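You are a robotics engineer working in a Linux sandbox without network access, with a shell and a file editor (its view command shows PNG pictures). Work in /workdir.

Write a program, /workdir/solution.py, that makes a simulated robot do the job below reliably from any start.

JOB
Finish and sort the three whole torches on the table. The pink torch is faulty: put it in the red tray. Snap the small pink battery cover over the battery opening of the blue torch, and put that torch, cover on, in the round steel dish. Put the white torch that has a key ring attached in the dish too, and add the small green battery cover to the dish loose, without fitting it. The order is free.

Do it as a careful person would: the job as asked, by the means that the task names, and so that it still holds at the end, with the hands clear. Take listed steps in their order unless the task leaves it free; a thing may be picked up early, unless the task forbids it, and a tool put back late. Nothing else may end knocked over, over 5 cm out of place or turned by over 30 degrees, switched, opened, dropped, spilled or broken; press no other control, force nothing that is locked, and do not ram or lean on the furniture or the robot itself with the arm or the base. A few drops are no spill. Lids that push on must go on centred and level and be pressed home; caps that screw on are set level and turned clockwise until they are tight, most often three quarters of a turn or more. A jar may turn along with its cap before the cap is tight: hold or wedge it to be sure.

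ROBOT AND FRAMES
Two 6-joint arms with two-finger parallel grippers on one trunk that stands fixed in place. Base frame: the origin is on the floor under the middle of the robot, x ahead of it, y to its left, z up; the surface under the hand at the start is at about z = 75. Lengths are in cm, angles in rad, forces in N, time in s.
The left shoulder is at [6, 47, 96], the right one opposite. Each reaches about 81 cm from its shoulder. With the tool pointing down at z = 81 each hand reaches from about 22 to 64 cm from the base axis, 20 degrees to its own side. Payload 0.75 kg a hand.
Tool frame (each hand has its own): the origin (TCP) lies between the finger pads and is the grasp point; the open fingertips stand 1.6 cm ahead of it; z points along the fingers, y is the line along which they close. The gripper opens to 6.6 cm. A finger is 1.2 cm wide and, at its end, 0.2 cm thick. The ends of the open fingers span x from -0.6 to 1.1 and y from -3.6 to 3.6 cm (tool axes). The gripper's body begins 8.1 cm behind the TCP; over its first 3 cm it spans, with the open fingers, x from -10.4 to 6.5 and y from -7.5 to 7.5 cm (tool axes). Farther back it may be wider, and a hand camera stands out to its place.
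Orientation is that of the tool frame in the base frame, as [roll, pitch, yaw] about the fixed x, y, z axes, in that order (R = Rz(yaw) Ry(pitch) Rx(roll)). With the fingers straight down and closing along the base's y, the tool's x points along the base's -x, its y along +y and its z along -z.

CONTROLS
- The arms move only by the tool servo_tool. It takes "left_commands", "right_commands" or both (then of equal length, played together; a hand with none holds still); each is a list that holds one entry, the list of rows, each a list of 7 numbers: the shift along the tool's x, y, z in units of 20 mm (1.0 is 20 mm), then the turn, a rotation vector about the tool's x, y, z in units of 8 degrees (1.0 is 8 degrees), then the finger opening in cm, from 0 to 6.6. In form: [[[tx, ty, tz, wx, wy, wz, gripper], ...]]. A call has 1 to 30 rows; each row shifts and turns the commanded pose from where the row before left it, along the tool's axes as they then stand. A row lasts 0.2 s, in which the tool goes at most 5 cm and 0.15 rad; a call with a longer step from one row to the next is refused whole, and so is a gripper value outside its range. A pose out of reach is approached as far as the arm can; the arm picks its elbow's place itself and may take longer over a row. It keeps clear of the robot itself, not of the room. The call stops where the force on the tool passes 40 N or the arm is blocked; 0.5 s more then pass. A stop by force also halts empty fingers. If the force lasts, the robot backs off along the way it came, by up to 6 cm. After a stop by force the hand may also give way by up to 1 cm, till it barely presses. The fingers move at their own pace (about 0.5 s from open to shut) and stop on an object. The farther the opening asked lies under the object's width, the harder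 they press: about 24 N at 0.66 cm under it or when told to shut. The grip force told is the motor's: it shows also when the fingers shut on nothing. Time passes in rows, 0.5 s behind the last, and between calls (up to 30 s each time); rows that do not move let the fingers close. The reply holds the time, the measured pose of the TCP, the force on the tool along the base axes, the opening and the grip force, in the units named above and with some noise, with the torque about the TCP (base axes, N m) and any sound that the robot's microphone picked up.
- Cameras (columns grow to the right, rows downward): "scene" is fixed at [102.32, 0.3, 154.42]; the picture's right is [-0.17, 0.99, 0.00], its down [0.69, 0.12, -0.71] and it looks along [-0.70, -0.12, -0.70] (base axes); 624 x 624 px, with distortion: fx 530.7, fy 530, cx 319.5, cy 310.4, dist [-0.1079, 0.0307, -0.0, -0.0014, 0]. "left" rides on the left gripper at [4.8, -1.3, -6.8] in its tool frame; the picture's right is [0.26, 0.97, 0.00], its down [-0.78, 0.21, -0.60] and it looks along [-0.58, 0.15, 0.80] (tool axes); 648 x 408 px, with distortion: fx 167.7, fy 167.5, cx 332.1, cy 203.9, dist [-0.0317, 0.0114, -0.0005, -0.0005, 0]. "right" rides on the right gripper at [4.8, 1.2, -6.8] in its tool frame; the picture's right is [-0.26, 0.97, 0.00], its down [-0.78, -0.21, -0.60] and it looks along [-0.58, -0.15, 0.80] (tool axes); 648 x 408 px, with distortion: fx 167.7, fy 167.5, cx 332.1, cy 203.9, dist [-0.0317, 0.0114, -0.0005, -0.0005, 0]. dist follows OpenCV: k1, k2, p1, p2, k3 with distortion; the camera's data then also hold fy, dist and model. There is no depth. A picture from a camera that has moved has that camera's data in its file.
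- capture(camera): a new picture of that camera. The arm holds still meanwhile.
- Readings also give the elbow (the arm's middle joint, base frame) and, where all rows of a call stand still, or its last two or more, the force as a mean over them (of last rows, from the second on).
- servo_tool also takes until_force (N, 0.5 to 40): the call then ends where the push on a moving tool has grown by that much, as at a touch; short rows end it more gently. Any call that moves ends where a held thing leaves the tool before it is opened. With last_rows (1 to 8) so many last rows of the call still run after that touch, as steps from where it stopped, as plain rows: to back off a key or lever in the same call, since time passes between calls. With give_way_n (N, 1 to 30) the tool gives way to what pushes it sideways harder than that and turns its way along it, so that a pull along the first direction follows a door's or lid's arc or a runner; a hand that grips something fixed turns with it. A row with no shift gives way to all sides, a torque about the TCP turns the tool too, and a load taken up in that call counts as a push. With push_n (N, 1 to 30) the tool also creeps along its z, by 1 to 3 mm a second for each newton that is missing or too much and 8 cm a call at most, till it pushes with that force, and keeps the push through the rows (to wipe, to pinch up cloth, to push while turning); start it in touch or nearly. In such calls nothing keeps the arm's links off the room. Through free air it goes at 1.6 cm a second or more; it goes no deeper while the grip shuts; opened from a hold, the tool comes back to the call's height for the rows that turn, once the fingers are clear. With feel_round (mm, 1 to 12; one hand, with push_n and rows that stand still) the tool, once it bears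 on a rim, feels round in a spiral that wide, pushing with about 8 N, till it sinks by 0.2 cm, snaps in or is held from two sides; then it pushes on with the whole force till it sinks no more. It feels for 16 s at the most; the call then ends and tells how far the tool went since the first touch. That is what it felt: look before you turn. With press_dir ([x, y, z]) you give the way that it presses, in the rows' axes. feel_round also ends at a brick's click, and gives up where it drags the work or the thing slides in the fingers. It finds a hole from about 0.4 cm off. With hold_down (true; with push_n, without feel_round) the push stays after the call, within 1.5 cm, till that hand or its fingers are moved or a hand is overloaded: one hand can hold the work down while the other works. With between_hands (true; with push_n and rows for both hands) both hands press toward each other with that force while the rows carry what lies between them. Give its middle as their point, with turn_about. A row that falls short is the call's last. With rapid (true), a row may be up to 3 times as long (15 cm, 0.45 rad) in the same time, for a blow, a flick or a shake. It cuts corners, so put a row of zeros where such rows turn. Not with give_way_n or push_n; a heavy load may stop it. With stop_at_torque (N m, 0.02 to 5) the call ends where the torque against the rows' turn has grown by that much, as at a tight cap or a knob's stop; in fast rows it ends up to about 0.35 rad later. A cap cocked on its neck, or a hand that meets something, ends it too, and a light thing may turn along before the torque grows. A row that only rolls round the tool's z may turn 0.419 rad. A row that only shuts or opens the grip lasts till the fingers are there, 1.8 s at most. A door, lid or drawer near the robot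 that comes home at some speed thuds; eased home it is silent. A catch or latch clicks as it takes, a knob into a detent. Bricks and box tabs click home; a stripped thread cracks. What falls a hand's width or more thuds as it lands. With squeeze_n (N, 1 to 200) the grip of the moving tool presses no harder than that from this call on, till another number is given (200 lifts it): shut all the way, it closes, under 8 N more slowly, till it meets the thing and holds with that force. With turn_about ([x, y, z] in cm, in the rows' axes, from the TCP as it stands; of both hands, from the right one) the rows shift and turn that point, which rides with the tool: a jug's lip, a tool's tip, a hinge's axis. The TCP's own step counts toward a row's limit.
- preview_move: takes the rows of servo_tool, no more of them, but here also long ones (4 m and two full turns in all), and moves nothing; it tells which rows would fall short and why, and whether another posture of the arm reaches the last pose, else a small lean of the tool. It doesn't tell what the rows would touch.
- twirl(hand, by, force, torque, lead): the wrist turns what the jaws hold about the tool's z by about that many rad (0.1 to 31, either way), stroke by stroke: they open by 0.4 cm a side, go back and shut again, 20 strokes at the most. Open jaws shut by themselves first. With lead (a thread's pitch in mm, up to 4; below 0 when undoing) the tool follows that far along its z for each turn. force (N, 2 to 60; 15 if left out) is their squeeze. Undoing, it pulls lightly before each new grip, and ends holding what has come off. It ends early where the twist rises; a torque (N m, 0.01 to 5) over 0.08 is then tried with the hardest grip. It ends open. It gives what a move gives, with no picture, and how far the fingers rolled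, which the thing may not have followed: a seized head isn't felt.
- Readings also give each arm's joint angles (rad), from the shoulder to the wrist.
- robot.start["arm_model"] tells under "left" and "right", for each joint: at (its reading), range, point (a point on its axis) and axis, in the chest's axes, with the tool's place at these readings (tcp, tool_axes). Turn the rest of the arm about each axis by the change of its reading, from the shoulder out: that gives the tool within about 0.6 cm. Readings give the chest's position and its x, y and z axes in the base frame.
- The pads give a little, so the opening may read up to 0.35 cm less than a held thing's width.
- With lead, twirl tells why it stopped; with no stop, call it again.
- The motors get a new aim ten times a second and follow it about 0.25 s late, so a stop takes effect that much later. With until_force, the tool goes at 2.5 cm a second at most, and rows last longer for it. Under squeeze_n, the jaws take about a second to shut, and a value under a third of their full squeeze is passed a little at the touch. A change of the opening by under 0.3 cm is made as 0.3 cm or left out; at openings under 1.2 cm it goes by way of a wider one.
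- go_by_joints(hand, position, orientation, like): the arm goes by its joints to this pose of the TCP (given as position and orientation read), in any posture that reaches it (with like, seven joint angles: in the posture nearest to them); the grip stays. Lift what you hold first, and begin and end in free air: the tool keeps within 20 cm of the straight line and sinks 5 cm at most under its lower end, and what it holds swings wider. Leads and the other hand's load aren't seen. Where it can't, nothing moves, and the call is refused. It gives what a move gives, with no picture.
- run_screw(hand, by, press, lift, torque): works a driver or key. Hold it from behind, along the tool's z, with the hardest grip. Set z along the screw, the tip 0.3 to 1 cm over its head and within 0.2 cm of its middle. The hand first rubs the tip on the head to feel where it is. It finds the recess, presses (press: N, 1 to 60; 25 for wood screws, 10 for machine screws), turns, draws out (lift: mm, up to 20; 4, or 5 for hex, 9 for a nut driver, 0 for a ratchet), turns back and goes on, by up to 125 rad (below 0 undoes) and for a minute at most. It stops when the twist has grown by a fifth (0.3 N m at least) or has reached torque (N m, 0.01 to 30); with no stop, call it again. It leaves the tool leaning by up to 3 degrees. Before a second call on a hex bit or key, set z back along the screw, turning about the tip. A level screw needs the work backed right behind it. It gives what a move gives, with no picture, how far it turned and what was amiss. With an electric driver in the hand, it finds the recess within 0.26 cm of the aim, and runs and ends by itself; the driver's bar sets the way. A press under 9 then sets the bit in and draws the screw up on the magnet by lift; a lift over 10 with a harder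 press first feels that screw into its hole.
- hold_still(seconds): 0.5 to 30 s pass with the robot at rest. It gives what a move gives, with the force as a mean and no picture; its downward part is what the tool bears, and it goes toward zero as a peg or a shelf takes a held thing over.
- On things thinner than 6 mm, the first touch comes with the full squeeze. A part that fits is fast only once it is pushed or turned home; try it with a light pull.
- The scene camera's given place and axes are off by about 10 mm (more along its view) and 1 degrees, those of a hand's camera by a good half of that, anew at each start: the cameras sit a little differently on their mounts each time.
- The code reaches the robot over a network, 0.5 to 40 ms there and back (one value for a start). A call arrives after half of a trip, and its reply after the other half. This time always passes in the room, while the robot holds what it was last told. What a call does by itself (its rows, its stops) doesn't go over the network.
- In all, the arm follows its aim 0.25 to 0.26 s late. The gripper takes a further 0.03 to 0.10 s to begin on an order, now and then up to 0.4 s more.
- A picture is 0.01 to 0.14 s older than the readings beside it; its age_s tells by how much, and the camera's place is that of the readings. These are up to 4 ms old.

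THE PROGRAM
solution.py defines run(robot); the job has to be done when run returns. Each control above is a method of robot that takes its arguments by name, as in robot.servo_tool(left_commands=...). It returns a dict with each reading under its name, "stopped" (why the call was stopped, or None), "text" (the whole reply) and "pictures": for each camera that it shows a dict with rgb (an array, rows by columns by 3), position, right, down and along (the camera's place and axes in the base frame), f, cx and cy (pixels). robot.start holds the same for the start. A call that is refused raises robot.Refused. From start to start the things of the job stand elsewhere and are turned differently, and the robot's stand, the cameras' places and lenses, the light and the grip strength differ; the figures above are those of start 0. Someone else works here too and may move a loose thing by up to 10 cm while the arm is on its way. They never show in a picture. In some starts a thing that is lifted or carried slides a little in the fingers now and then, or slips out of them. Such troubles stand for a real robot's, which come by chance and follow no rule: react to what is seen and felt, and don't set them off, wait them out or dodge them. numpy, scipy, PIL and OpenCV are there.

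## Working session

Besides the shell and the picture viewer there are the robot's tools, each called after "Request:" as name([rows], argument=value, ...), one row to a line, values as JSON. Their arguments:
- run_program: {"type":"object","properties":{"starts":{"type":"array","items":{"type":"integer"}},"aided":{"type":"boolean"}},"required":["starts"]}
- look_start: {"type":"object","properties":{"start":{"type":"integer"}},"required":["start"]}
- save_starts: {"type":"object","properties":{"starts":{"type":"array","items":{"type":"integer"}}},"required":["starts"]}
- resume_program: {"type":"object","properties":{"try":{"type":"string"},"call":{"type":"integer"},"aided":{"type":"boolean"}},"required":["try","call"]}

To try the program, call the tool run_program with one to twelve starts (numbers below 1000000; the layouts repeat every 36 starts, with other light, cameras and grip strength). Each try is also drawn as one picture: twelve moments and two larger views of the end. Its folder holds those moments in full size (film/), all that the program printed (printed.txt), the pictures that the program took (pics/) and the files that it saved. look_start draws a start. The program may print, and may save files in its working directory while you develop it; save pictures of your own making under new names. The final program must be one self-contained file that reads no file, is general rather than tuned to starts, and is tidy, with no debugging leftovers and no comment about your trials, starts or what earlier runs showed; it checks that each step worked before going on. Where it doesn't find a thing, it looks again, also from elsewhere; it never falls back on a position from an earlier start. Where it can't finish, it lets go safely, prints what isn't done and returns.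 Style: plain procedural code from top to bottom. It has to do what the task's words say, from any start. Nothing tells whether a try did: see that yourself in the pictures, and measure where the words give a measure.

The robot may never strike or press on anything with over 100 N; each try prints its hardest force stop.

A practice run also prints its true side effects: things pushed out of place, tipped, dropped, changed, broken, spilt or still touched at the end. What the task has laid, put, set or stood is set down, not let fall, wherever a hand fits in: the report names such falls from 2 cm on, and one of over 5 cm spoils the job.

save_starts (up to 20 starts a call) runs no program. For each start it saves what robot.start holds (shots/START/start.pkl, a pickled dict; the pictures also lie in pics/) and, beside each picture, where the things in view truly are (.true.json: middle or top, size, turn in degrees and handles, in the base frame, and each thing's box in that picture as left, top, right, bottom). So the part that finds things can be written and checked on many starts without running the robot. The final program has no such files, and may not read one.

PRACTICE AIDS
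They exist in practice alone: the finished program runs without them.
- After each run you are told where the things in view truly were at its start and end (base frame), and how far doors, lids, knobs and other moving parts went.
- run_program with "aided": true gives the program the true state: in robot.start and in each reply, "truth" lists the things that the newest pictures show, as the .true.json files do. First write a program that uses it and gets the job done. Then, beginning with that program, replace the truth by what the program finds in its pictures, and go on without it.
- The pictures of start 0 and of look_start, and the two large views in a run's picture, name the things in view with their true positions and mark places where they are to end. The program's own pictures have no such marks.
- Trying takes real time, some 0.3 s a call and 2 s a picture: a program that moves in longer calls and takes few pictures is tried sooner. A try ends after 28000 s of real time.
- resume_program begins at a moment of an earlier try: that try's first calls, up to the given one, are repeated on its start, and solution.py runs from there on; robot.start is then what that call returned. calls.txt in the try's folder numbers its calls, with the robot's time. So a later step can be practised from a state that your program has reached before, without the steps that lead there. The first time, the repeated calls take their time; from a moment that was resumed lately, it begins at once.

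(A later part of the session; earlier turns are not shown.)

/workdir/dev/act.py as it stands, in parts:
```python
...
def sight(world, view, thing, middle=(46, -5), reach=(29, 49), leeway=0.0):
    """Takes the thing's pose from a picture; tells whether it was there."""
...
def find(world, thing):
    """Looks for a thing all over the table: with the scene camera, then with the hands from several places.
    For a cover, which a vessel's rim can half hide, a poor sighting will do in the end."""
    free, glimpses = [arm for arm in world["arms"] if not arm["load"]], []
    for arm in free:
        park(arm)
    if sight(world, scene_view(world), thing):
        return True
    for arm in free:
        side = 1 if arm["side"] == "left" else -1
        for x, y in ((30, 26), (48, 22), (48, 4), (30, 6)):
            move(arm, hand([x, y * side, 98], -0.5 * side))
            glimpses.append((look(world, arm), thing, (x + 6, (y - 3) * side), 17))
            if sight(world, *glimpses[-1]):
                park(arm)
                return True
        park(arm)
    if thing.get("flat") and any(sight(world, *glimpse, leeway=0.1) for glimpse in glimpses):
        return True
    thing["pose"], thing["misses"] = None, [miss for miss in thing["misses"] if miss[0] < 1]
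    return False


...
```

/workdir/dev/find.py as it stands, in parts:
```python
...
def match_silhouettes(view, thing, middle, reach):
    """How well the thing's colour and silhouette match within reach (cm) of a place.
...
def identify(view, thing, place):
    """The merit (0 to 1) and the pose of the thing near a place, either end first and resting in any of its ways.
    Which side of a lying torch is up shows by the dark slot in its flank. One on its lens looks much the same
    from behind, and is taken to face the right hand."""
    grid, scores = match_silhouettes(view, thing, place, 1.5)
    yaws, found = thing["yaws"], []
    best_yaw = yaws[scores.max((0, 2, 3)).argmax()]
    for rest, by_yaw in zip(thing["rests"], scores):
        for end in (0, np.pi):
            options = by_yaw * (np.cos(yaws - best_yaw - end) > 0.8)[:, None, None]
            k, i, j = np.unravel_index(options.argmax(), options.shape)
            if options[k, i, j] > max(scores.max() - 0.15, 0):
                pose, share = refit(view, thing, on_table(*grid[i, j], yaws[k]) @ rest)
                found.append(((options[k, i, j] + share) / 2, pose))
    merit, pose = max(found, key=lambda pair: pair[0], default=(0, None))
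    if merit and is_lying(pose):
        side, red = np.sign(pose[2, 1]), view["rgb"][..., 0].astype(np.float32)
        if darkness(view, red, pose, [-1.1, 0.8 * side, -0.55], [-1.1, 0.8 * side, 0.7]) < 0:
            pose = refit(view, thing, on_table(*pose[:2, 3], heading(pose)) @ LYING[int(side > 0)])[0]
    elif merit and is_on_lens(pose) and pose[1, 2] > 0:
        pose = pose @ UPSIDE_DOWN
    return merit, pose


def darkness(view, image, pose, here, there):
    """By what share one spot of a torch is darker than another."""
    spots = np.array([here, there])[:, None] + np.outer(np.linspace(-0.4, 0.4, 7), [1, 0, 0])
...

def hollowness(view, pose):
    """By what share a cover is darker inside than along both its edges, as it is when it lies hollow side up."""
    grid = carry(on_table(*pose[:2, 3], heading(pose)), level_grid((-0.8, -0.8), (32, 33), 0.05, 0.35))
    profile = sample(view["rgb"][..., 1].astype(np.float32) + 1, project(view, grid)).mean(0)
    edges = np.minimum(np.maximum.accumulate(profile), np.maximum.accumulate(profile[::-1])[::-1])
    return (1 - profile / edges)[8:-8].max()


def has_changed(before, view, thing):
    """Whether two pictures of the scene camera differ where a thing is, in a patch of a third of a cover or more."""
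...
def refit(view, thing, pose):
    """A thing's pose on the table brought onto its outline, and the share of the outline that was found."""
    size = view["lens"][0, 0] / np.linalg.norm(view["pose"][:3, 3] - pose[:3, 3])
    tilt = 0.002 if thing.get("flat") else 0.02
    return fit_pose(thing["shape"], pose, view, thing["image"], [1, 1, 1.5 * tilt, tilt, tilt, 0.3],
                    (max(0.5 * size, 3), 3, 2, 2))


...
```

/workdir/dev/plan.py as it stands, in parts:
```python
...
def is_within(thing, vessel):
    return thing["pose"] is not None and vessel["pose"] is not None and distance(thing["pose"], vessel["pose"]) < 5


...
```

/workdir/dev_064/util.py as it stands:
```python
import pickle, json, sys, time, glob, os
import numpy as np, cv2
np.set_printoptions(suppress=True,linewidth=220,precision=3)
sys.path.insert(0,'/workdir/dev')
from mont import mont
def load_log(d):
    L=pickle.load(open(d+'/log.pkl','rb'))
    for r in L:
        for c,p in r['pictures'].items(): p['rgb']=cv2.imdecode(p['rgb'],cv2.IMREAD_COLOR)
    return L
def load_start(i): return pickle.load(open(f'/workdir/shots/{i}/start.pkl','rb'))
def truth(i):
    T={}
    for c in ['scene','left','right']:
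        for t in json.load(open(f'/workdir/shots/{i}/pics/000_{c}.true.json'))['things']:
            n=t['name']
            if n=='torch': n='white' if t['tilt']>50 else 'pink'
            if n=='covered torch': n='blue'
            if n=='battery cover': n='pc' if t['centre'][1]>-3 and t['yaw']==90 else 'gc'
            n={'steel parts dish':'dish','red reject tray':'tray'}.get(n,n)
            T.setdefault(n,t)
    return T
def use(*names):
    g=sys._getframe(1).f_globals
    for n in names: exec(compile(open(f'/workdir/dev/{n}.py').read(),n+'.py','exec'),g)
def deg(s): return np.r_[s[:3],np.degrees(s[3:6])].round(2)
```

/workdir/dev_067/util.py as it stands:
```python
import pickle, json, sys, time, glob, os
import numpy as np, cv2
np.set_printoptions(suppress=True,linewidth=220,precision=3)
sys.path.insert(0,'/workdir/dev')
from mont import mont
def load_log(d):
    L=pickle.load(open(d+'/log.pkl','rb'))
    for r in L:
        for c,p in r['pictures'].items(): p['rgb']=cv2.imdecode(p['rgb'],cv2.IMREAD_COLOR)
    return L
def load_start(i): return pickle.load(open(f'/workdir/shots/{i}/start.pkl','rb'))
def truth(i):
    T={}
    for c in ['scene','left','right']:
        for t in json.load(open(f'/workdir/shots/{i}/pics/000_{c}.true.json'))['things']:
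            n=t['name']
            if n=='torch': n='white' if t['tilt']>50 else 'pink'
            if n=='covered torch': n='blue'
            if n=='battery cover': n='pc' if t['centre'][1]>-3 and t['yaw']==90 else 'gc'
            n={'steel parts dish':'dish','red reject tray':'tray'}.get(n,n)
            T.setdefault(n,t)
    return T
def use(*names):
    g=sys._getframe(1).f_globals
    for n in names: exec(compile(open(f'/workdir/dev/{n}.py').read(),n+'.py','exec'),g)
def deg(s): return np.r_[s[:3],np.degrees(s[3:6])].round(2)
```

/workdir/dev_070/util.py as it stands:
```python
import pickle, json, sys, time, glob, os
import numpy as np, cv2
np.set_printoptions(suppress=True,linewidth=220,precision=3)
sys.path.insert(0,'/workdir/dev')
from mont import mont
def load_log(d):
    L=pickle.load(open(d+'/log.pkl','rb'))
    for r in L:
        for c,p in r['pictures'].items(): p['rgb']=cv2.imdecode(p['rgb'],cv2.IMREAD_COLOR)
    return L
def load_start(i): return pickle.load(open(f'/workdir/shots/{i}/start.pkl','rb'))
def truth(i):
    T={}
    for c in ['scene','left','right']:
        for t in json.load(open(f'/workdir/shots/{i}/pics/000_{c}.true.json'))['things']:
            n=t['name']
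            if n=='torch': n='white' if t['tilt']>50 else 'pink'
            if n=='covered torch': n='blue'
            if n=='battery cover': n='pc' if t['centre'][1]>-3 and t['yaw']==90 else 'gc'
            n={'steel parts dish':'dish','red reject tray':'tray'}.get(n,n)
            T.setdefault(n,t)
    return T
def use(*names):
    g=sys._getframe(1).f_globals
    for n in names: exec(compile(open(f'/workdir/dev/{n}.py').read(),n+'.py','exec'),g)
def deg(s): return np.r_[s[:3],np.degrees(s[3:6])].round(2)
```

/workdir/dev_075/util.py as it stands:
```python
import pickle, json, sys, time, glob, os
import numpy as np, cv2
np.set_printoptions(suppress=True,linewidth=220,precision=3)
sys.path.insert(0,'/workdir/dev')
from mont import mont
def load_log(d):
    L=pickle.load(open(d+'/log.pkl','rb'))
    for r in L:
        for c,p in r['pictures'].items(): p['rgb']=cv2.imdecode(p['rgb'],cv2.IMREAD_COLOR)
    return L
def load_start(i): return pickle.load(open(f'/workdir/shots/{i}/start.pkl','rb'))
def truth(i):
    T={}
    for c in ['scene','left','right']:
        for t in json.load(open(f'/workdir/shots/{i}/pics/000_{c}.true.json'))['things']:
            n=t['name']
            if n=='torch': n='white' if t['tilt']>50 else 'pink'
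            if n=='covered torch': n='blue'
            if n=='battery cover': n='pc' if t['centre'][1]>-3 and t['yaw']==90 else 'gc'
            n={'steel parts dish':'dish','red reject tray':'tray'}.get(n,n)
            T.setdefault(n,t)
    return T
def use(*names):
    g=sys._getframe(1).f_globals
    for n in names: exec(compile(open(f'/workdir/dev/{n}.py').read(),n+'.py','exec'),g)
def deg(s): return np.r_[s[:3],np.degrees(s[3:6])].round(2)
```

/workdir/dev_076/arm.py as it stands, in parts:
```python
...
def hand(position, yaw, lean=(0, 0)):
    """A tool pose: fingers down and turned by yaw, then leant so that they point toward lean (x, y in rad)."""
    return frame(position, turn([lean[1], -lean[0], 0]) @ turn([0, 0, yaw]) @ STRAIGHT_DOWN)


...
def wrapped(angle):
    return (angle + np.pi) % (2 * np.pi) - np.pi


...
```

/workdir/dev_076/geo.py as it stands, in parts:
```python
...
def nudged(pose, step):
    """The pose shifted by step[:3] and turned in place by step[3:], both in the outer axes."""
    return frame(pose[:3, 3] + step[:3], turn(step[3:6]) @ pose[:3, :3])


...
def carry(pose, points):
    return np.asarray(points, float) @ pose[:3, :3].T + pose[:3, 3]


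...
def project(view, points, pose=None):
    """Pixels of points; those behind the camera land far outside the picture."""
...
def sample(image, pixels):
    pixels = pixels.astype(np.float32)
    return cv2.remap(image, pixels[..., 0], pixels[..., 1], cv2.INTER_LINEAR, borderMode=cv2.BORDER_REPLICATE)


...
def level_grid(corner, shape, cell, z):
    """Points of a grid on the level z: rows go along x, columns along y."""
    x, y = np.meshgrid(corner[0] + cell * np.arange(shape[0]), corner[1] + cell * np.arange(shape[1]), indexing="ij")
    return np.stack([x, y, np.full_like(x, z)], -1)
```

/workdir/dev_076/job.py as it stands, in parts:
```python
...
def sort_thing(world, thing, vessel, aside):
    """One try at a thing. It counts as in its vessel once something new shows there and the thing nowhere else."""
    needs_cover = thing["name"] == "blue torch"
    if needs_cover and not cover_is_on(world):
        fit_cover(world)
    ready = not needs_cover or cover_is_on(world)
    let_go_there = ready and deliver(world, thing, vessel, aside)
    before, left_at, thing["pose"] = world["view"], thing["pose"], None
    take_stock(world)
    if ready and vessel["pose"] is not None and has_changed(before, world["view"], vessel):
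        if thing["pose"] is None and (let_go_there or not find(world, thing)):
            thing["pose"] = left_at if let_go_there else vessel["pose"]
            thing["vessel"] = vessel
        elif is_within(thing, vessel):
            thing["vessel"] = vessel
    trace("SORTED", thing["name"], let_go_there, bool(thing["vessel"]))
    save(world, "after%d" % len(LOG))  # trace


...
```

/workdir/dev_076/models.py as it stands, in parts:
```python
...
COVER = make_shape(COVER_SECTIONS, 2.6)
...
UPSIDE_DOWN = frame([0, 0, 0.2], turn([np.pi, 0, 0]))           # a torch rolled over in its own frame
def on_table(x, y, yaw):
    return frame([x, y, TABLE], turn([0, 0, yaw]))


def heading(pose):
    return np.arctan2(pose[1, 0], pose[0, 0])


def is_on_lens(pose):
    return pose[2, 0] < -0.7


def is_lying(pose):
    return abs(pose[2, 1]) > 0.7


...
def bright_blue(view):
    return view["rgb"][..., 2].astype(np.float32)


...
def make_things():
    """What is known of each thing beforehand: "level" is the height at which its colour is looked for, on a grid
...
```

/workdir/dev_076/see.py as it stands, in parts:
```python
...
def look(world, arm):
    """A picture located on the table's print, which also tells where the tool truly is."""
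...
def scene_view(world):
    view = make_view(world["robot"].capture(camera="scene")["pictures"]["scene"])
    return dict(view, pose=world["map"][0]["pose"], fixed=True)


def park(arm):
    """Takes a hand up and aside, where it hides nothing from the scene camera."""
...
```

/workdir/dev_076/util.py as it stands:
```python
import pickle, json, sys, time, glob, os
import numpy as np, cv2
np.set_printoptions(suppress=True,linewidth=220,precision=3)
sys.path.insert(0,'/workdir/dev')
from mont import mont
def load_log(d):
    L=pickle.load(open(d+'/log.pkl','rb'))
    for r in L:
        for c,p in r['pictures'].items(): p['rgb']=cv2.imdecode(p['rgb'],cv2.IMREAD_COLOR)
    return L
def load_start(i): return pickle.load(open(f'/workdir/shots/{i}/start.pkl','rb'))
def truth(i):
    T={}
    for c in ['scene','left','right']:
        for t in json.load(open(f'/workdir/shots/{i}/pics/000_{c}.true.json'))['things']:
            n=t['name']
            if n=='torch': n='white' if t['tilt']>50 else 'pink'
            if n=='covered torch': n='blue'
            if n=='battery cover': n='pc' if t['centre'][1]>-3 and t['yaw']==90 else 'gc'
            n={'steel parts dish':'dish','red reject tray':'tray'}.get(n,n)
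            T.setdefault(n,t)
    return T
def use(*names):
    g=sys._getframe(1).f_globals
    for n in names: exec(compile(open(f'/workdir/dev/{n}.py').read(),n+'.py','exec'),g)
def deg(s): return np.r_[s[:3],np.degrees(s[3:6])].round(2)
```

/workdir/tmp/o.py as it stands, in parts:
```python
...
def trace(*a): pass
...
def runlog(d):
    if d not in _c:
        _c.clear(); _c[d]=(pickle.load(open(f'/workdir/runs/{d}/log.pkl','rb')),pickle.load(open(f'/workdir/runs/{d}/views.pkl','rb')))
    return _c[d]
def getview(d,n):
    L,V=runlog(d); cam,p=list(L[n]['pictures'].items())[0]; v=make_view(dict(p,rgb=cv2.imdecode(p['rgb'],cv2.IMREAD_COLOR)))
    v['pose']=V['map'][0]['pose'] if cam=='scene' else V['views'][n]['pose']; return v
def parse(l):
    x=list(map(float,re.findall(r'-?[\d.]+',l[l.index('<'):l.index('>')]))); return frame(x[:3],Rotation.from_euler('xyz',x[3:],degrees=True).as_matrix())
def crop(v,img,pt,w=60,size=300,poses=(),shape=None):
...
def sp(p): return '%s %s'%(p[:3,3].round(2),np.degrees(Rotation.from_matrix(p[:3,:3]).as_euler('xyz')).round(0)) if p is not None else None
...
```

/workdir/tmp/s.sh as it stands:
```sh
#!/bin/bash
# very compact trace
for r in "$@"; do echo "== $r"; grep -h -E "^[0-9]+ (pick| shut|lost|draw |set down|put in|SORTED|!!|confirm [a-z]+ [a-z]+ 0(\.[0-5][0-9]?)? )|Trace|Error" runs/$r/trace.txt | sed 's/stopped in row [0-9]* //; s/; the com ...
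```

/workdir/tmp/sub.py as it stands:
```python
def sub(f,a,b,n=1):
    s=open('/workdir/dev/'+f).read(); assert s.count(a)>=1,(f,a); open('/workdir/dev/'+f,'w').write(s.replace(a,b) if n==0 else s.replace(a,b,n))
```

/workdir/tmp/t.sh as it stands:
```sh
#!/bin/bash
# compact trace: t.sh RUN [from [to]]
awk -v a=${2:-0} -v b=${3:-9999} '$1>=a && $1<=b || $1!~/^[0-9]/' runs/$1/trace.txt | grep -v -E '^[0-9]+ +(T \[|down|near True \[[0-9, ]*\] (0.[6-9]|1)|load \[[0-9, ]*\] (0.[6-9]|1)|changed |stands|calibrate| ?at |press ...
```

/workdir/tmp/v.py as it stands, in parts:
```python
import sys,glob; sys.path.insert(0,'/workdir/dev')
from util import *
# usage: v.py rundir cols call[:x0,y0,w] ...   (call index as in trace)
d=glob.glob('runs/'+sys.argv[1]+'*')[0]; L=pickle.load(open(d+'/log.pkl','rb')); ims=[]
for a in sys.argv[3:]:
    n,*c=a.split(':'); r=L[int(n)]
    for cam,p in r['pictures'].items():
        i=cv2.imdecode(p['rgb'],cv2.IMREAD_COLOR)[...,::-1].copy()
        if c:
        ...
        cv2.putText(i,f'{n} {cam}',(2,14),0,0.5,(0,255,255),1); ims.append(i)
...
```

```bash
cd /workdir; W=600 tmp/s.sh 078_start94; W=170 tmp/t.sh 078_start94 296 450 | grep -v "near\|hollow" | head -60; W=150 tmp/t.sh 078_start88 225 262;  W=150 tmp/t.sh 078_start93 160 232
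```

```text
== 078_start94
30 left pink-torch (0,15,-21,2.475) shut 2.45 PUT => True True
57 right green-cover (0,0,0,-0.2) => False False
67 right green-cover (0,12,0,-0.2) shut 1.13 PUT [77 !! (right hand): the held thing left the tool] [77 lost green cover 0.04] => False False
 => False False
105 right white-torch (0,15,15,2.475) shut 2.45 PUT => True True
131 left pink-cover (0,-12,0,-0.2)
140 left pink-cover (0,-12,0,-0.2) shut 1.19 SET
167 right blue-torch (0,24,0,-1.1) shut 2.14 SET
192 right blue-torch (0,40,0,-1.1) shut 2.14
216 left pink-cover (180,-24,0,-0.2) shut 1.19 [275 !! heard: snap] PUT => True True
 => False False
 => False False
 => False False
 => False False
 [392 draw right 48.7 3.8 <[ 44.4 -15.61 76.98] [180. 0. -45.]> [ 0.7 -0.71 0. ]] => False False
 => False False

298   sight green cover 0.58 <[65.21 14.74 75.  ] [-0.  0. 42.]>
305   sight green cover 0.57 <[ 44.31 -15.45  75.  ] [ 0. -0. 36.]>
308   sight green cover 0.57 <[ 44.17 -15.47  75.  ] [   0.    0. -127.]>
312   sight green cover 0.58 <[65.21 14.74 75.  ] [-0.  0. 42.]>
312   sight green cover 0.57 <[ 44.31 -15.45  75.  ] [ 0. -0. 36.]>
312   sight green cover 0.57 <[ 44.17 -15.47  75.  ] [   0.    0. -127.]>
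313 SORTED green cover False False
318   sight green cover 0.57 <[65.29 15.29 75.  ] [-0. -0. 21.]>
319   sight green cover 0.59 <[65.33 14.75 75.  ] [-0.  0. -1.]>
325   sight green cover 0.57 <[ 43.44 -16.08  75.  ] [ -0.   0. -98.]>
332   sight green cover 0.57 <[65.29 15.29 75.  ] [-0. -0. 21.]>
332   sight green cover 0.59 <[65.33 14.75 75.  ] [-0.  0. -1.]>
332 reach green cover 100.0 100.0
333 SORTED green cover False False
345   sight green cover 0.55 <[ 43.41 -16.28  75.  ] [ 0.  0. 80.]>
347   sight green cover 0.55 <[ 44.16 -15.49  75.  ] [   0.    0. -127.]>
352   sight green cover 0.55 <[ 43.41 -16.28  75.  ] [ 0.  0. 80.]>
352   sight green cover 0.55 <[ 44.16 -15.49  75.  ] [   0.    0. -127.]>
353 SORTED green cover False False
359   sight green cover 0.58 <[65.31 14.67 75.  ] [-0.  0.  6.]>
372   sight green cover 0.58 <[65.31 14.67 75.  ] [-0.  0.  6.]>
372 reach green cover 100.0 100.0
373 SORTED green cover False False
378   sight green cover 0.56 <[65.26 15.17 75.  ] [-0. -0. 29.]>
385   sight green cover 0.6 <[ 44.26 -15.47  75.  ] [ 0. -0. 35.]>
390   sight green cover 0.59 <[ 44.25 -16.01  75.  ] [ 0.  0. 56.]>
392   sight green cover 0.56 <[65.26 15.17 75.  ] [-0. -0. 29.]>
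392   sight green cover 0.6 <[ 44.26 -15.47  75.  ] [ 0. -0. 35.]>
392 reach green cover 22.6 22.6
392 draw right 48.7 3.8 <[ 44.4  -15.61  76.98] [180.   0. -45.]> [ 0.7  -0.71  0.  ]
403  drawn [ 2.73 -1.94  0.33  1.   -0.8   0.2 ] [-13.   -6.9   7.7]
411   sight green cover 0.55 <[66.54 15.73 75.  ] [   0.    0. -168.]>
425   sight green cover 0.55 <[66.54 15.73 75.  ] [   0.    0. -168.]>
426   sight dish 0.89 <[ 48.29 -19.3   75.  ] [0. 1. 0.]>
431   sight green cover 0.58 <[66.54 15.65 75.  ] [-0.  0. 11.]>
438   sight green cover 0.58 <[ 45.71 -18.3   75.  ] [-0.  0. 35.]>
445   sight green cover 0.58 <[66.54 15.65 75.  ] [-0.  0. 11.]>
445 SORTED green cover False False
445 reach green cover 100.0 100.0
446 SORTED green cover False False
446 real time 705
228   sight pink cover 0.91 <[40.37 -3.06 75.  ] [ 0. -0. 64.]>
228 reach pink cover 0.5 0.5
231 confirm pink cover 0.87 [347] <[40.51 -2.9  75.  ] [  -0.   -0. -116.]>
231 pick right pink cover (0, -12, 0, -0.2) 1.27
237  hollow 0.0
238 reach pink cover 100.0 0.5
240 confirm pink cover 0.86 [336] <[40.46 -2.91 75.  ] [  -0.   -0. -118.]>
243 confirm pink cover 0.94 [240] <[40.43 -3.06 75.  ] [-0. -0. 64.]>
246 confirm pink cover 0.88 [326] <[40.5  -2.89 75.  ] [  -0.   -0. -116.]>
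246 pick right pink cover (180, 12, 0, -0.2) 1.27
247  near False [328] 0.89 <[40.5 -2.9 75. ] [  -0.   -0. -116.]>
252   sight blue torch 0.83 <[31.8  -1.8  78.15] [-18.  89. -82.]>
252   sight pink cover 0.91 <[40.37 -3.06 75.  ] [ 0. -0. 64.]>
252 SORTED blue torch False False
252 reach pink cover 0.5 0.5
255 confirm pink cover 0.94 [238] <[40.43 -3.06 75.  ] [-0. -0. 64.]>
255 pick right pink cover (0, 12, 0, -0.2) 1.27
260  hollow 0.0
261 reach pink cover 1.5 0.5
161  shut 2.94 3.27 [ 0.04  0.    0.05 -0.    0.1   0.  ]
161 set down blue torch <[34.    0.   78.15] [165.  90.   0.]>
164  load [68, 67] 0.34 [ 0.12 -0.02  0.05 -0.    0.2   1.6 ]
166  load [0, 0] 0.41 [ 0.05  0.06  0.04 -0.    0.4   2.  ]
174 confirm blue torch 0.84 [278] <[34.14 -0.04 78.16] [ 70.  90. -65.]>
174 reach blue torch 100.0 100.0
174 reach blue torch 0.6 0.6
179 confirm blue torch 0.72 [75, 77] <[33.75 -0.35 78.16] [-154.   90. -107.]>
179 pick left blue torch (0, 24, 0, -1.1) 2.36
188  shut 2.16 2.36 [-0.02 -0.   -0.05 -0.    0.    0.  ]
188 set down blue torch <[40.   -4.   78.15] [-180.   90.    0.]>
191  load [119] 0.39 [-0.09  0.01 -0.13 -1.7   0.6   0.  ]
195  load [51, 0] 0.44 [-0.1   0.01 -0.09 -1.6   1.7   0.1 ]
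206 confirm blue torch 0.67 [287] <[39.98 -4.25 78.18] [-179.   88.    7.]>
206 pick right blue torch (0, 40, 0, -1.1) 2.36
212  near True [87, 86] 0.51 <[39.99 -4.25 78.15] [-178.   87.    9.]>
216  shut 2.16 2.36 [ 0.04 -0.    0.03  0.    0.2   0.  ]
217  load [73, 72] 0.44 [ 0.08  0.02 -0.22 -8.2  -7.7   0.1 ]
217  window -0.28159082
217 set down blue torch <[ 32.   -10.    78.15] [45. 90.  0.]>
232 confirm blue torch 0.98 [177] <[31.99 -9.79 78.18] [163.  89. 119.]>
232 pick right blue torch (0, 40, 0, -1.1) 2.36
```

```bash
cd /workdir/tmp; cat > q.py <<'EOF'
from o import *
for f in sorted(glob.glob('/workdir/runs/07[0-8]_*/trace.txt')):
    last=None;conf=None;shut=None
    for l in open(f):
        if 'confirm blue' in l:
            if last is not None:
                p=parse(l)
                if is_on_lens(p) and is_lying(src):
                    a=lambda q: np.degrees(np.arctan2(q[1,2],q[0,2]))
                    print(f.split('/')[3],l.split()[0],'side %+d'%np.sign(src[2,1]),shut,'planned %d turned by %d'%(a(last),np.degrees(wrapped(np.radians(a(p)-a(last))))),l.split()[4])
                last=None
            conf=parse(l)
        if ' shut ' in l: shut=l.split()[2]
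        if 'set down blue' in l and '<' in l: last=parse(l); src=conf
import collections
c=collections.Counter()
for f in sorted(glob.glob('/workdir/runs/07[0-8]_*/trace.txt')):
    for l in open(f):
        if 'confirm pink cover' in l and '<' in l:
            p=parse(l); c[abs(np.degrees(heading(p))-90)<20 ]+=1
            if abs(np.degrees(heading(p))+90)<20: print(f.split('/')[3],l.strip())
print(c)
EOF
python q.py; cd ..; python tmp/v.py 078_start88 4 231:330,150,120 240:330,150,120 243:330,150,120 255:330,150,120
```

```text
070_start13 186 side -1 2.96 planned -89 turned by 13 0.69
073_start13 177 side +1 2.99 planned -165 turned by 31 0.83
074_start61 91 side -1 3.0 planned -75 turned by 4 0.68
075_start78 187 side -1 3.01 planned 165 turned by -14 0.95
076_start85 207 side +1 2.94 planned -165 turned by 28 0.77
076_start93 156 side +1 2.98 planned -165 turned by 24 0.86
078_start85 183 side +1 2.97 planned -165 turned by 29 0.8
078_start93 174 side +1 2.94 planned -165 turned by 29 0.84
Counter({np.True_: 112, np.False_: 21})
```

View /workdir/tmp/m.png

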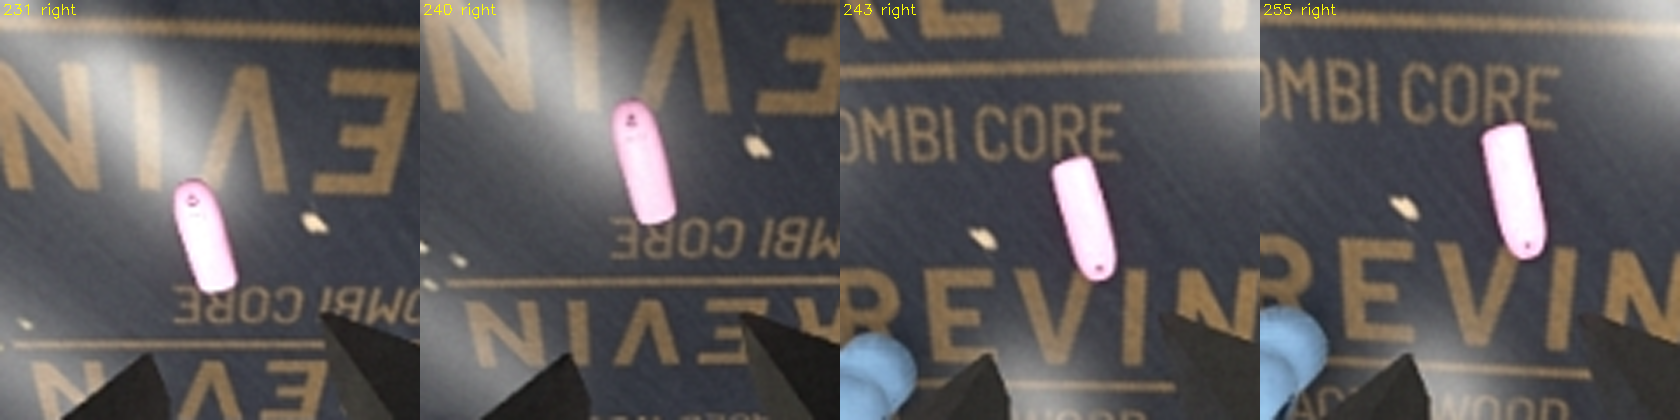

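```bash
cd /workdir; cat dev/col.py; cd tmp; cat > q.py <<'EOF'
from o import *
T=make_things(); t=T['pink cover']; ims=[]
for n in (231,240,243,246,255):
    v=getview('078_start88',n)
    grid,sc=match_silhouettes(v,t,[40.45,-2.95],1.5)
    ps=[]
    for yaw in (60,240):
        k=yaw//15; i,j=np.unravel_index(sc[0,k].argmax(),sc[0,k].shape)
        p,s=refit(v,t,on_table(*grid[i,j],np.radians(yaw))); ps.append(p)
        print(n,yaw,round(sc[0,k,i,j],3),round(s,3),sp(p))
    ims.append(crop(v,bright_blue(v),[40.45,-2.95,75.2],50,350,ps,COVER))
cv2.imwrite('m.png',np.hstack(ims))
EOF
python q.py
```

```text
# ---------------------------------------------------------------- colours

GROUND = np.array([56, 57, 63.0])           # the table's dark ground in neutral light
HUES = [("white", 240, 241, 239), ("white", 244, 244, 233), ("blue", 198, 228, 246), ("blue", 140, 180, 215),
        ("pink", 245, 211, 228), ("pink", 215, 160, 185), ("pink", 150, 90, 112),
        ("green", 140, 224, 166), ("green", 80, 165, 105), ("red", 232, 100, 88), ("red", 175, 50, 42),
        ("other", 240, 230, 192), ("other", 125, 105, 80), ("other", 100, 130, 205), ("other", 100, 170, 50),
        ("other", 100, 160, 160)]


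def colour_cast(view):
    """The tint of the picture, from the table's ground. A hand's camera sees it clear only above the fingers."""
    rgb = cv2.blur(view["rgb"].astype(np.float32), (3, 3))[:None if view.get("fixed") else 140]
    pixels = np.mgrid[:rgb.shape[0]:4, :rgb.shape[1]:4].reshape(2, -1)
    x, y, _ = on_level(view["pose"], rays(view, pixels[::-1].T), TABLE).T
    seen = rgb[tuple(pixels)][(x > 20) & (x < 70) & (np.abs(y) < 45)]
    if len(seen) < 100:
        return np.ones(3)
    coolness = (seen[:, 2] - seen[:, 0]) / (seen.sum(1) + 30)
    low, high = np.quantile(coolness, [0.7, 0.92])
    cast = np.median(seen[(coolness >= low) & (coolness <= high)], axis=0) / GROUND
    return cast / cast.mean()


def colour_masks(view):
    """For each colour, how light the picture is where it has that colour; "pale" is any colour of a torch or
    cover, and "burnt" too bright to tell."""
    if "masks" not in view:
        rgb = cv2.GaussianBlur(view["rgb"].astype(np.float32), (0, 0), 0.6) + 1
        cast, misses = colour_cast(view), []
        for _, *hue in HUES:
            hue = np.float32(hue * cast)
            expected = rgb[..., hue.argmin(), None] * (hue / hue.min())
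            misses.append(np.log(np.minimum(expected, 255) / rgb).std(-1) + (expected[..., hue.argmax()] > 380))
        misses[0] -= 0.004
        misses[1] -= 0.006
        names = np.array([hue[0] for hue in HUES])[np.argmin(misses, axis=0)]
        light = np.clip((rgb.max(-1) - 85) / 170, 0, 1)
        view["masks"] = {name: light * (names == name) for name in ("white", "blue", "pink", "green", "red", "other")}
        view["masks"]["pale"] = sum(view["masks"][name] for name in ("white", "blue", "pink", "green"))
        view["masks"]["burnt"] = view["masks"]["white"] * (rgb.max(-1) > 245)
    return view["masks"]
231 60 0.887 0.845 [40.49 -2.96 75.  ] [ 0.  0. 64.]
231 240 0.897 0.84 [40.51 -2.9  75.  ] [  -0.   -0. -116.]
240 60 0.888 0.822 [40.47 -2.96 75.  ] [ 0.  0. 64.]
240 240 0.89 0.824 [40.46 -2.91 75.  ] [  -0.   -0. -118.]
243 60 0.871 1.0 [40.43 -3.06 75.  ] [-0. -0. 64.]
243 240 0.871 0.783 [40.44 -3.03 75.  ] [   0.    0. -116.]
246 60 0.881 0.829 [40.47 -2.95 75.  ] [ 0.  0. 64.]
246 240 0.891 0.88 [40.5  -2.89 75.  ] [  -0.   -0. -116.]
255 60 0.867 1.0 [40.43 -3.06 75.  ] [-0. -0. 64.]
255 240 0.867 0.791 [40.44 -3.03 75.  ] [   0.    0. -116.]
```

View /workdir/tmp/m.png

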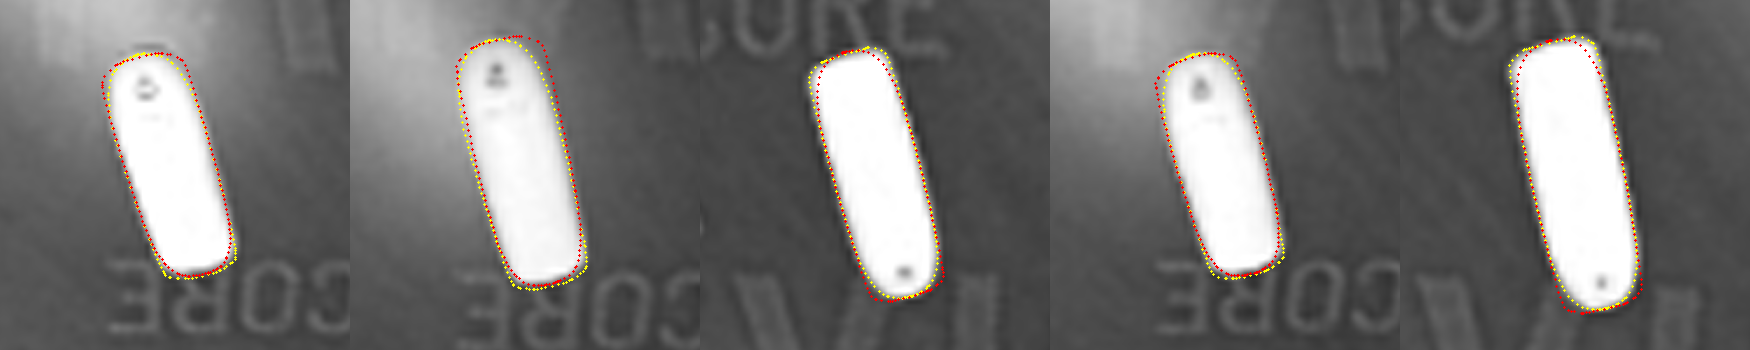

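```bash
cd /workdir/tmp; cat > q.py <<'EOF'
from o import *
def holes(view,pose,ch):
    grid = carry(on_table(*pose[:2, 3], heading(pose)), level_grid((-1.9, -0.15), (77, 7), 0.05, 0.25))
    lines = sample(view["rgb"][..., ch].astype(np.float32) + 1, project(view, grid))
    edges = np.minimum(np.maximum.accumulate(lines), np.maximum.accumulate(lines[::-1])[::-1])
    d=(1 - lines / edges).max(1)
    return d[4:16].max(), d[-16:-4].max(), -1.9+0.05*d.argmax()
R=[]
for f in sorted(glob.glob('/workdir/runs/07[0-8]_*/trace.txt')):
    run=f.split('/')[3]
    for l in open(f):
        if 'confirm pink cover' in l and '<' in l and float(l.split()[4])>0.6:
            n=int(l.split()[0]); p=parse(l)
            try: v=getview(run,n)
            except Exception as e: continue
            R.append((run,n,round(np.degrees(heading(p))),*holes(v,p,0),*holes(v,p,1),*holes(v,p,2)))
A=np.array([r[3:] for r in R]); print(len(R))
for c in range(3): print(c,np.quantile(A[:,3*c]-A[:,3*c+1],[0,.02,.05,.1,.5,.9]).round(2),np.quantile(A[:,3*c+1],[.5,.9,.95]).round(2),np.quantile(A[:,3*c+2],[.1,.5,.9]).round(2))
for r in R:
    if r[6]-r[7]<0.08: print(*r[:3],np.round(r[3:],2))
EOF
python q.py
```

```text
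133
0 [-0.23 -0.14 -0.01 -0.    0.12  0.31] [0.01 0.02 0.02] [-1.4  -1.35  0.34]
1 [-0.26 -0.16 -0.   -0.    0.18  0.41] [0.   0.02 0.06] [-1.4  -1.35 -0.05]
2 [-0.27 -0.17 -0.01 -0.    0.15  0.35] [0.01 0.01 0.04] [-1.4  -1.35  0.09]
070_start13 124 88 [0.01 0.01 0.65 0.01 0.01 0.25 0.01 0.01 0.25]
070_start13 279 89 [0.   0.01 0.25 0.01 0.   0.15 0.01 0.   0.15]
070_start13 327 89 [0.01 0.   0.3  0.   0.   1.   0.   0.   0.3 ]
070_start13 374 89 [ 0.02  0.02  1.35  0.02  0.   -1.35  0.02  0.01 -1.35]
070_start13 422 89 [ 0.    0.01 -0.5   0.    0.   -0.5   0.    0.   -0.15]
070_start13 470 89 [ 0.01  0.02 -0.2   0.    0.02  1.35  0.    0.01  1.3 ]
070_start13 518 89 [ 0.02  0.   -1.4   0.03  0.   -1.4   0.02  0.   -1.4 ]
070_start13 566 89 [ 0.04  0.   -1.35  0.05  0.   -1.35  0.04  0.   -1.35]
070_start13 614 88 [ 0.01  0.   -0.25  0.    0.   -0.3   0.    0.   -0.25]
070_start19 175 90 [ 0.01  0.01  0.85  0.04  0.   -1.4   0.02  0.01 -1.4 ]
070_start19 220 90 [ 0.03  0.01 -1.35  0.06  0.   -1.35  0.05  0.   -1.35]
070_start19 265 90 [ 0.01  0.01  0.35  0.03  0.   -1.4   0.02  0.   -1.4 ]
070_start19 310 90 [ 0.03  0.02 -1.35  0.04  0.01 -1.35  0.04  0.01 -1.35]
070_start19 355 90 [ 0.01  0.02  1.4   0.03  0.01 -1.4   0.02  0.   -1.4 ]
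070_start19 400 90 [ 0.05  0.01 -1.4   0.07  0.   -1.4   0.06  0.   -1.4 ]
070_start19 445 90 [ 0.04  0.01 -1.35  0.04  0.   -1.35  0.04  0.01 -1.35]
070_start19 490 90 [ 0.03  0.01 -1.3   0.05  0.   -1.4   0.03  0.01 -1.4 ]
070_start20 137 90 [0.01 0.02 0.55 0.03 0.02 0.55 0.02 0.02 0.55]
070_start20 199 90 [ 0.07  0.01 -1.35  0.06  0.01 -1.4   0.06  0.   -1.4 ]
070_start8 128 90 [ 0.04  0.01 -1.35  0.08  0.   -1.35  0.05  0.01 -1.35]
070_start8 246 17 [ 0.09  0.02 -0.45  0.14  0.1  -0.45  0.12  0.05 -0.45]
070_start8 249 -164 [0.02 0.09 1.25 0.11 0.16 1.2  0.04 0.1  1.2 ]
070_start9 130 90 [0.   0.01 0.3  0.02 0.02 0.35 0.01 0.01 0.05]
071_start13 109 89 [ 0.01  0.01 -0.2   0.02  0.01 -1.4   0.02  0.01 -1.4 ]
071_start13 190 89 [ 0.1   0.   -1.35  0.08  0.01 -1.45  0.08  0.   -1.45]
071_start19 111 90 [ 0.06  0.01 -1.4   0.09  0.01 -1.35  0.07  0.01 -1.4 ]
073_start13 117 89 [ 0.    0.01  0.75  0.    0.   -0.3   0.    0.01 -0.25]
073_start13 205 89 [ 0.08  0.   -1.35  0.07  0.01 -1.35  0.08  0.   -1.35]
073_start20 147 89 [ 0.01  0.01 -0.3   0.01  0.01 -0.05  0.01  0.01 -0.1 ]
073_start20 209 90 [ 0.03  0.01 -1.35  0.03  0.   -1.4   0.02  0.   -1.4 ]
074_start13 30 89 [ 0.    0.   -0.05  0.01  0.01  0.95  0.    0.    0.65]
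075_start72 126 90 [0.   0.01 0.4  0.01 0.01 0.55 0.   0.01 0.3 ]
075_start72 206 90 [ 0.02  0.   -1.4   0.02  0.01 -1.4   0.01  0.01  1.  ]
075_start75 114 89 [ 0.    0.02 -0.4   0.01  0.01 -0.05  0.    0.01  0.1 ]
075_start76 126 90 [ 0.03  0.   -1.4   0.03  0.   -1.4   0.03  0.   -1.4 ]
075_start76 184 90 [ 0.03  0.01 -1.4   0.02  0.   -1.4   0.03  0.   -1.4 ]
075_start81 111 90 [ 0.01  0.01  0.45  0.05  0.02 -1.4   0.04  0.02 -1.4 ]
076_start84 118 90 [ 0.01  0.   -1.35  0.    0.   -0.35  0.    0.01 -0.35]
076_start84 175 90 [ 0.07  0.   -1.4   0.07  0.   -1.45  0.07  0.   -1.45]
078_start88 192 -139 [0.04 0.16 1.45 0.1  0.24 1.45 0.06 0.2  1.45]
078_start88 231 -116 [0.01 0.19 1.4  0.03 0.23 1.4  0.   0.23 1.4 ]
078_start88 240 -118 [0.04 0.27 1.55 0.08 0.34 1.55 0.02 0.3  1.55]
078_start88 246 -116 [0.04 0.24 1.55 0.11 0.32 1.55 0.01 0.28 1.55]
```

```bash
cd /workdir/tmp; cat > ed.py <<'EOF'
from sub import sub
sub('find.py','''    Which side of a lying torch is up shows by the dark slot in its flank. One on its lens looks much the same
    from behind, and is taken to face the right hand."""''','''    Which side of a lying torch is up shows by the dark slot in its flank, and a cover's round end by its screw hole.
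    A torch on its lens looks much the same from behind, and is taken to face the right hand."""''')
sub('find.py','''        pose = pose @ UPSIDE_DOWN
''','''        pose = pose @ UPSIDE_DOWN
    elif merit and thing.get("flat"):
        holes = dips(cover_patch(view, pose, (1.9, 0.15), 0.25)).max(1)
        if holes[-16:-4].max() > holes[4:16].max() + 0.05:
            pose = refit(view, thing, nudged(pose, [0, 0, 0, 0, 0, np.pi]))[0]
''')
sub('find.py','''def hollowness(view, pose):
    """By what share a cover is darker inside than along both its edges, as it is when it lies hollow side up."""
    grid = carry(on_table(*pose[:2, 3], heading(pose)), level_grid((-0.8, -0.8), (32, 33), 0.05, 0.35))
    profile = sample(view["rgb"][..., 1].astype(np.float32) + 1, project(view, grid)).mean(0)
    edges = np.minimum(np.maximum.accumulate(profile), np.maximum.accumulate(profile[::-1])[::-1])
    return (1 - profile / edges)[8:-8].max()
''','''def cover_patch(view, pose, reach, level):
    """How light a cover is on a fine grid, which reaches so far along it (rows) and across it from its middle."""
    grid = level_grid(np.negative(reach), np.int32(np.round(np.multiply(reach, 40))) + 1, 0.05, level)
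    pixels = project(view, carry(on_table(*pose[:2, 3], heading(pose)), grid))
    return sample(view["rgb"][..., 1].astype(np.float32) + 1, pixels)


def dips(profile):
    """By what share each value lies below the highest ones both before and after it."""
    return 1 - profile / np.minimum(np.maximum.accumulate(profile), np.maximum.accumulate(profile[::-1])[::-1])


def hollowness(view, pose):
    """By what share a cover is darker inside than along both its edges, as it is when it lies hollow side up."""
    return dips(cover_patch(view, pose, (0.8, 0.8), 0.35).mean(0))[8:-8].max()
''')
sub('act.py','''    For a cover, which a vessel's rim can half hide, a poor sighting will do in the end."""
    free, glimpses = [arm for arm in world["arms"] if not arm["load"]], []
    for arm in free:
        park(arm)
    if sight(world, scene_view(world), thing):
        return True
''','''    For a cover in or by a vessel, whose rim can half hide it, a poor sighting will do in the end."""
    free = [arm for arm in world["arms"] if not arm["load"]]
    for arm in free:
        park(arm)
    views = [scene_view(world)]
    if sight(world, views[0], thing):
        return True
''')
sub('act.py','''            glimpses.append((look(world, arm), thing, (x + 6, (y - 3) * side), 17))
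            if sight(world, *glimpses[-1]):
''','''            views.append(look(world, arm))
            if sight(world, views[-1], thing, (x + 6, (y - 3) * side), 17):
''')
sub('act.py','''    if thing.get("flat") and any(sight(world, *glimpse, leeway=0.1) for glimpse in glimpses):
        return True
''','''    rims = [other["pose"][:2, 3] for other in world["things"].values()
            if "rim share" in other and other["pose"] is not None]
    if thing.get("flat") and any(sight(world, view, thing, middle, 9, 0.1) for middle in rims for view in views):
        return True
''')
sub('job.py','''    if ready and vessel["pose"] is not None and has_changed(before, world["view"], vessel):
        if thing["pose"] is None and (let_go_there or not find(world, thing)):
            thing["pose"] = left_at if let_go_there else vessel["pose"]
            thing["vessel"] = vessel
        elif is_within(thing, vessel):
            thing["vessel"] = vessel
''','''    if ready and thing["origin"] is not None and vessel["pose"] is not None:
        something_new = has_changed(before, world["view"], vessel)
        if thing["pose"] is None and not (let_go_there and something_new):
            find(world, thing)
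        if thing["pose"] is None and something_new:
            thing["pose"], thing["vessel"] = left_at if let_go_there else vessel["pose"], vessel
        elif is_within(thing, vessel):
            thing["vessel"] = vessel
''')
sub('job.py','''It counts as in its vessel once something new shows there and the thing nowhere else."""''','''It counts as in its vessel once it shows there, or something new there and it nowhere."""''')
EOF
python ed.py; cd ..; ./mk.sh; cd tmp; cat > q.py <<'EOF'
from o import *
T=make_things(); t=T['pink cover']
for n in (231,240,243,246,255):
    v=getview('078_start88',n); m,p=identify(v,t,[40.45,-2.95]); print(n,round(m,2),sp(p),round(hollowness(v,p),3))
bad=0;N=0
for f in sorted(glob.glob('/workdir/runs/07[68]_*/trace.txt')):
    run=f.split('/')[3]
    for l in open(f):
        if ('confirm pink cover' in l or 'sight pink cover' in l) and '<' in l:
            n=int(l.split()[0]); p=parse(l)
            try: v=getview(run,n)
            except Exception as e: continue
            if 'scene' in runlog(run)[0][n]['pictures']: v['fixed']=True
            m,q=identify(v,t,p[:2,3]); N+=1
            if q is None or abs(wrapped(heading(q)-heading(p)))>1: print(run,l.strip()[:90],sp(q))
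print(N)
EOF
python q.py
```

```text
231 0.87 [40.49 -2.96 75.  ] [ 0.  0. 64.] 0.0
240 0.86 [40.47 -2.96 75.  ] [ 0.  0. 64.] 0.0
243 0.94 [40.43 -3.06 75.  ] [-0. -0. 64.] 0.0
246 0.89 [40.47 -2.95 75.  ] [ 0.  0. 64.] 0.0
255 0.93 [40.43 -3.06 75.  ] [-0. -0. 64.] 0.0
076_start88 27   sight pink cover 0.91 <[35.12  9.98 75.  ] [ 0. -0. 91.]> 0.55 [47.21 17.31] [35.11 10.07 75.  ] [ -0.  -0. -88.]
076_start88 200   sight pink cover 0.94 <[38.47  6.97 75.  ] [ -0.   0. -30.]> [38.6   6.89 75.  ] [  0.  -0. 150.]
078_start88 27   sight pink cover 0.92 <[35.1   9.98 75.  ] [ 0. -0. 91.]> [35.1  10.07 75.  ] [ -0.  -0. -88.]
078_start88 192 confirm pink cover 0.8 [184] <[34.62 10.02 75.  ] [   0.   -0. -139.]> [34.53  9.89 75.  ] [-0.  0. 38.]
078_start88 231 confirm pink cover 0.87 [347] <[40.51 -2.9  75.  ] [  -0.   -0. -116.]> [40.49 -2.96 75.  ] [ 0.  0. 64.]
078_start88 240 confirm pink cover 0.86 [336] <[40.46 -2.91 75.  ] [  -0.   -0. -118.]> [40.47 -2.96 75.  ] [ 0.  0. 64.]
078_start88 246 confirm pink cover 0.88 [326] <[40.5  -2.89 75.  ] [  -0.   -0. -116.]> [40.47 -2.95 75.  ] [ 0.  0. 64.]
87
```

```bash
cd /workdir/tmp; cat > ed.py <<'EOF'
from sub import sub
sub('find.py','''    elif merit and thing.get("flat"):''','''    elif merit and thing.get("flat") and not view.get("fixed"):''')
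EOF
python ed.py; python q.py | tail -8; cd ..; ./mk.sh; rm -rf dev_078; cp -r dev dev_078
```

```text
076_start88 27   sight pink cover 0.91 <[35.12  9.98 75.  ] [ 0. -0. 91.]> 0.55 [47.21 17.31] [35.11 10.07 75.  ] [ -0.  -0. -88.]
076_start88 200   sight pink cover 0.94 <[38.47  6.97 75.  ] [ -0.   0. -30.]> [38.6   6.89 75.  ] [  0.  -0. 150.]
078_start88 27   sight pink cover 0.92 <[35.1   9.98 75.  ] [ 0. -0. 91.]> [35.1  10.07 75.  ] [ -0.  -0. -88.]
078_start88 192 confirm pink cover 0.8 [184] <[34.62 10.02 75.  ] [   0.   -0. -139.]> [34.53  9.89 75.  ] [-0.  0. 38.]
078_start88 231 confirm pink cover 0.87 [347] <[40.51 -2.9  75.  ] [  -0.   -0. -116.]> [40.49 -2.96 75.  ] [ 0.  0. 64.]
078_start88 240 confirm pink cover 0.86 [336] <[40.46 -2.91 75.  ] [  -0.   -0. -118.]> [40.47 -2.96 75.  ] [ 0.  0. 64.]
078_start88 246 confirm pink cover 0.88 [326] <[40.5  -2.89 75.  ] [  -0.   -0. -116.]> [40.47 -2.95 75.  ] [ 0.  0. 64.]
87
```

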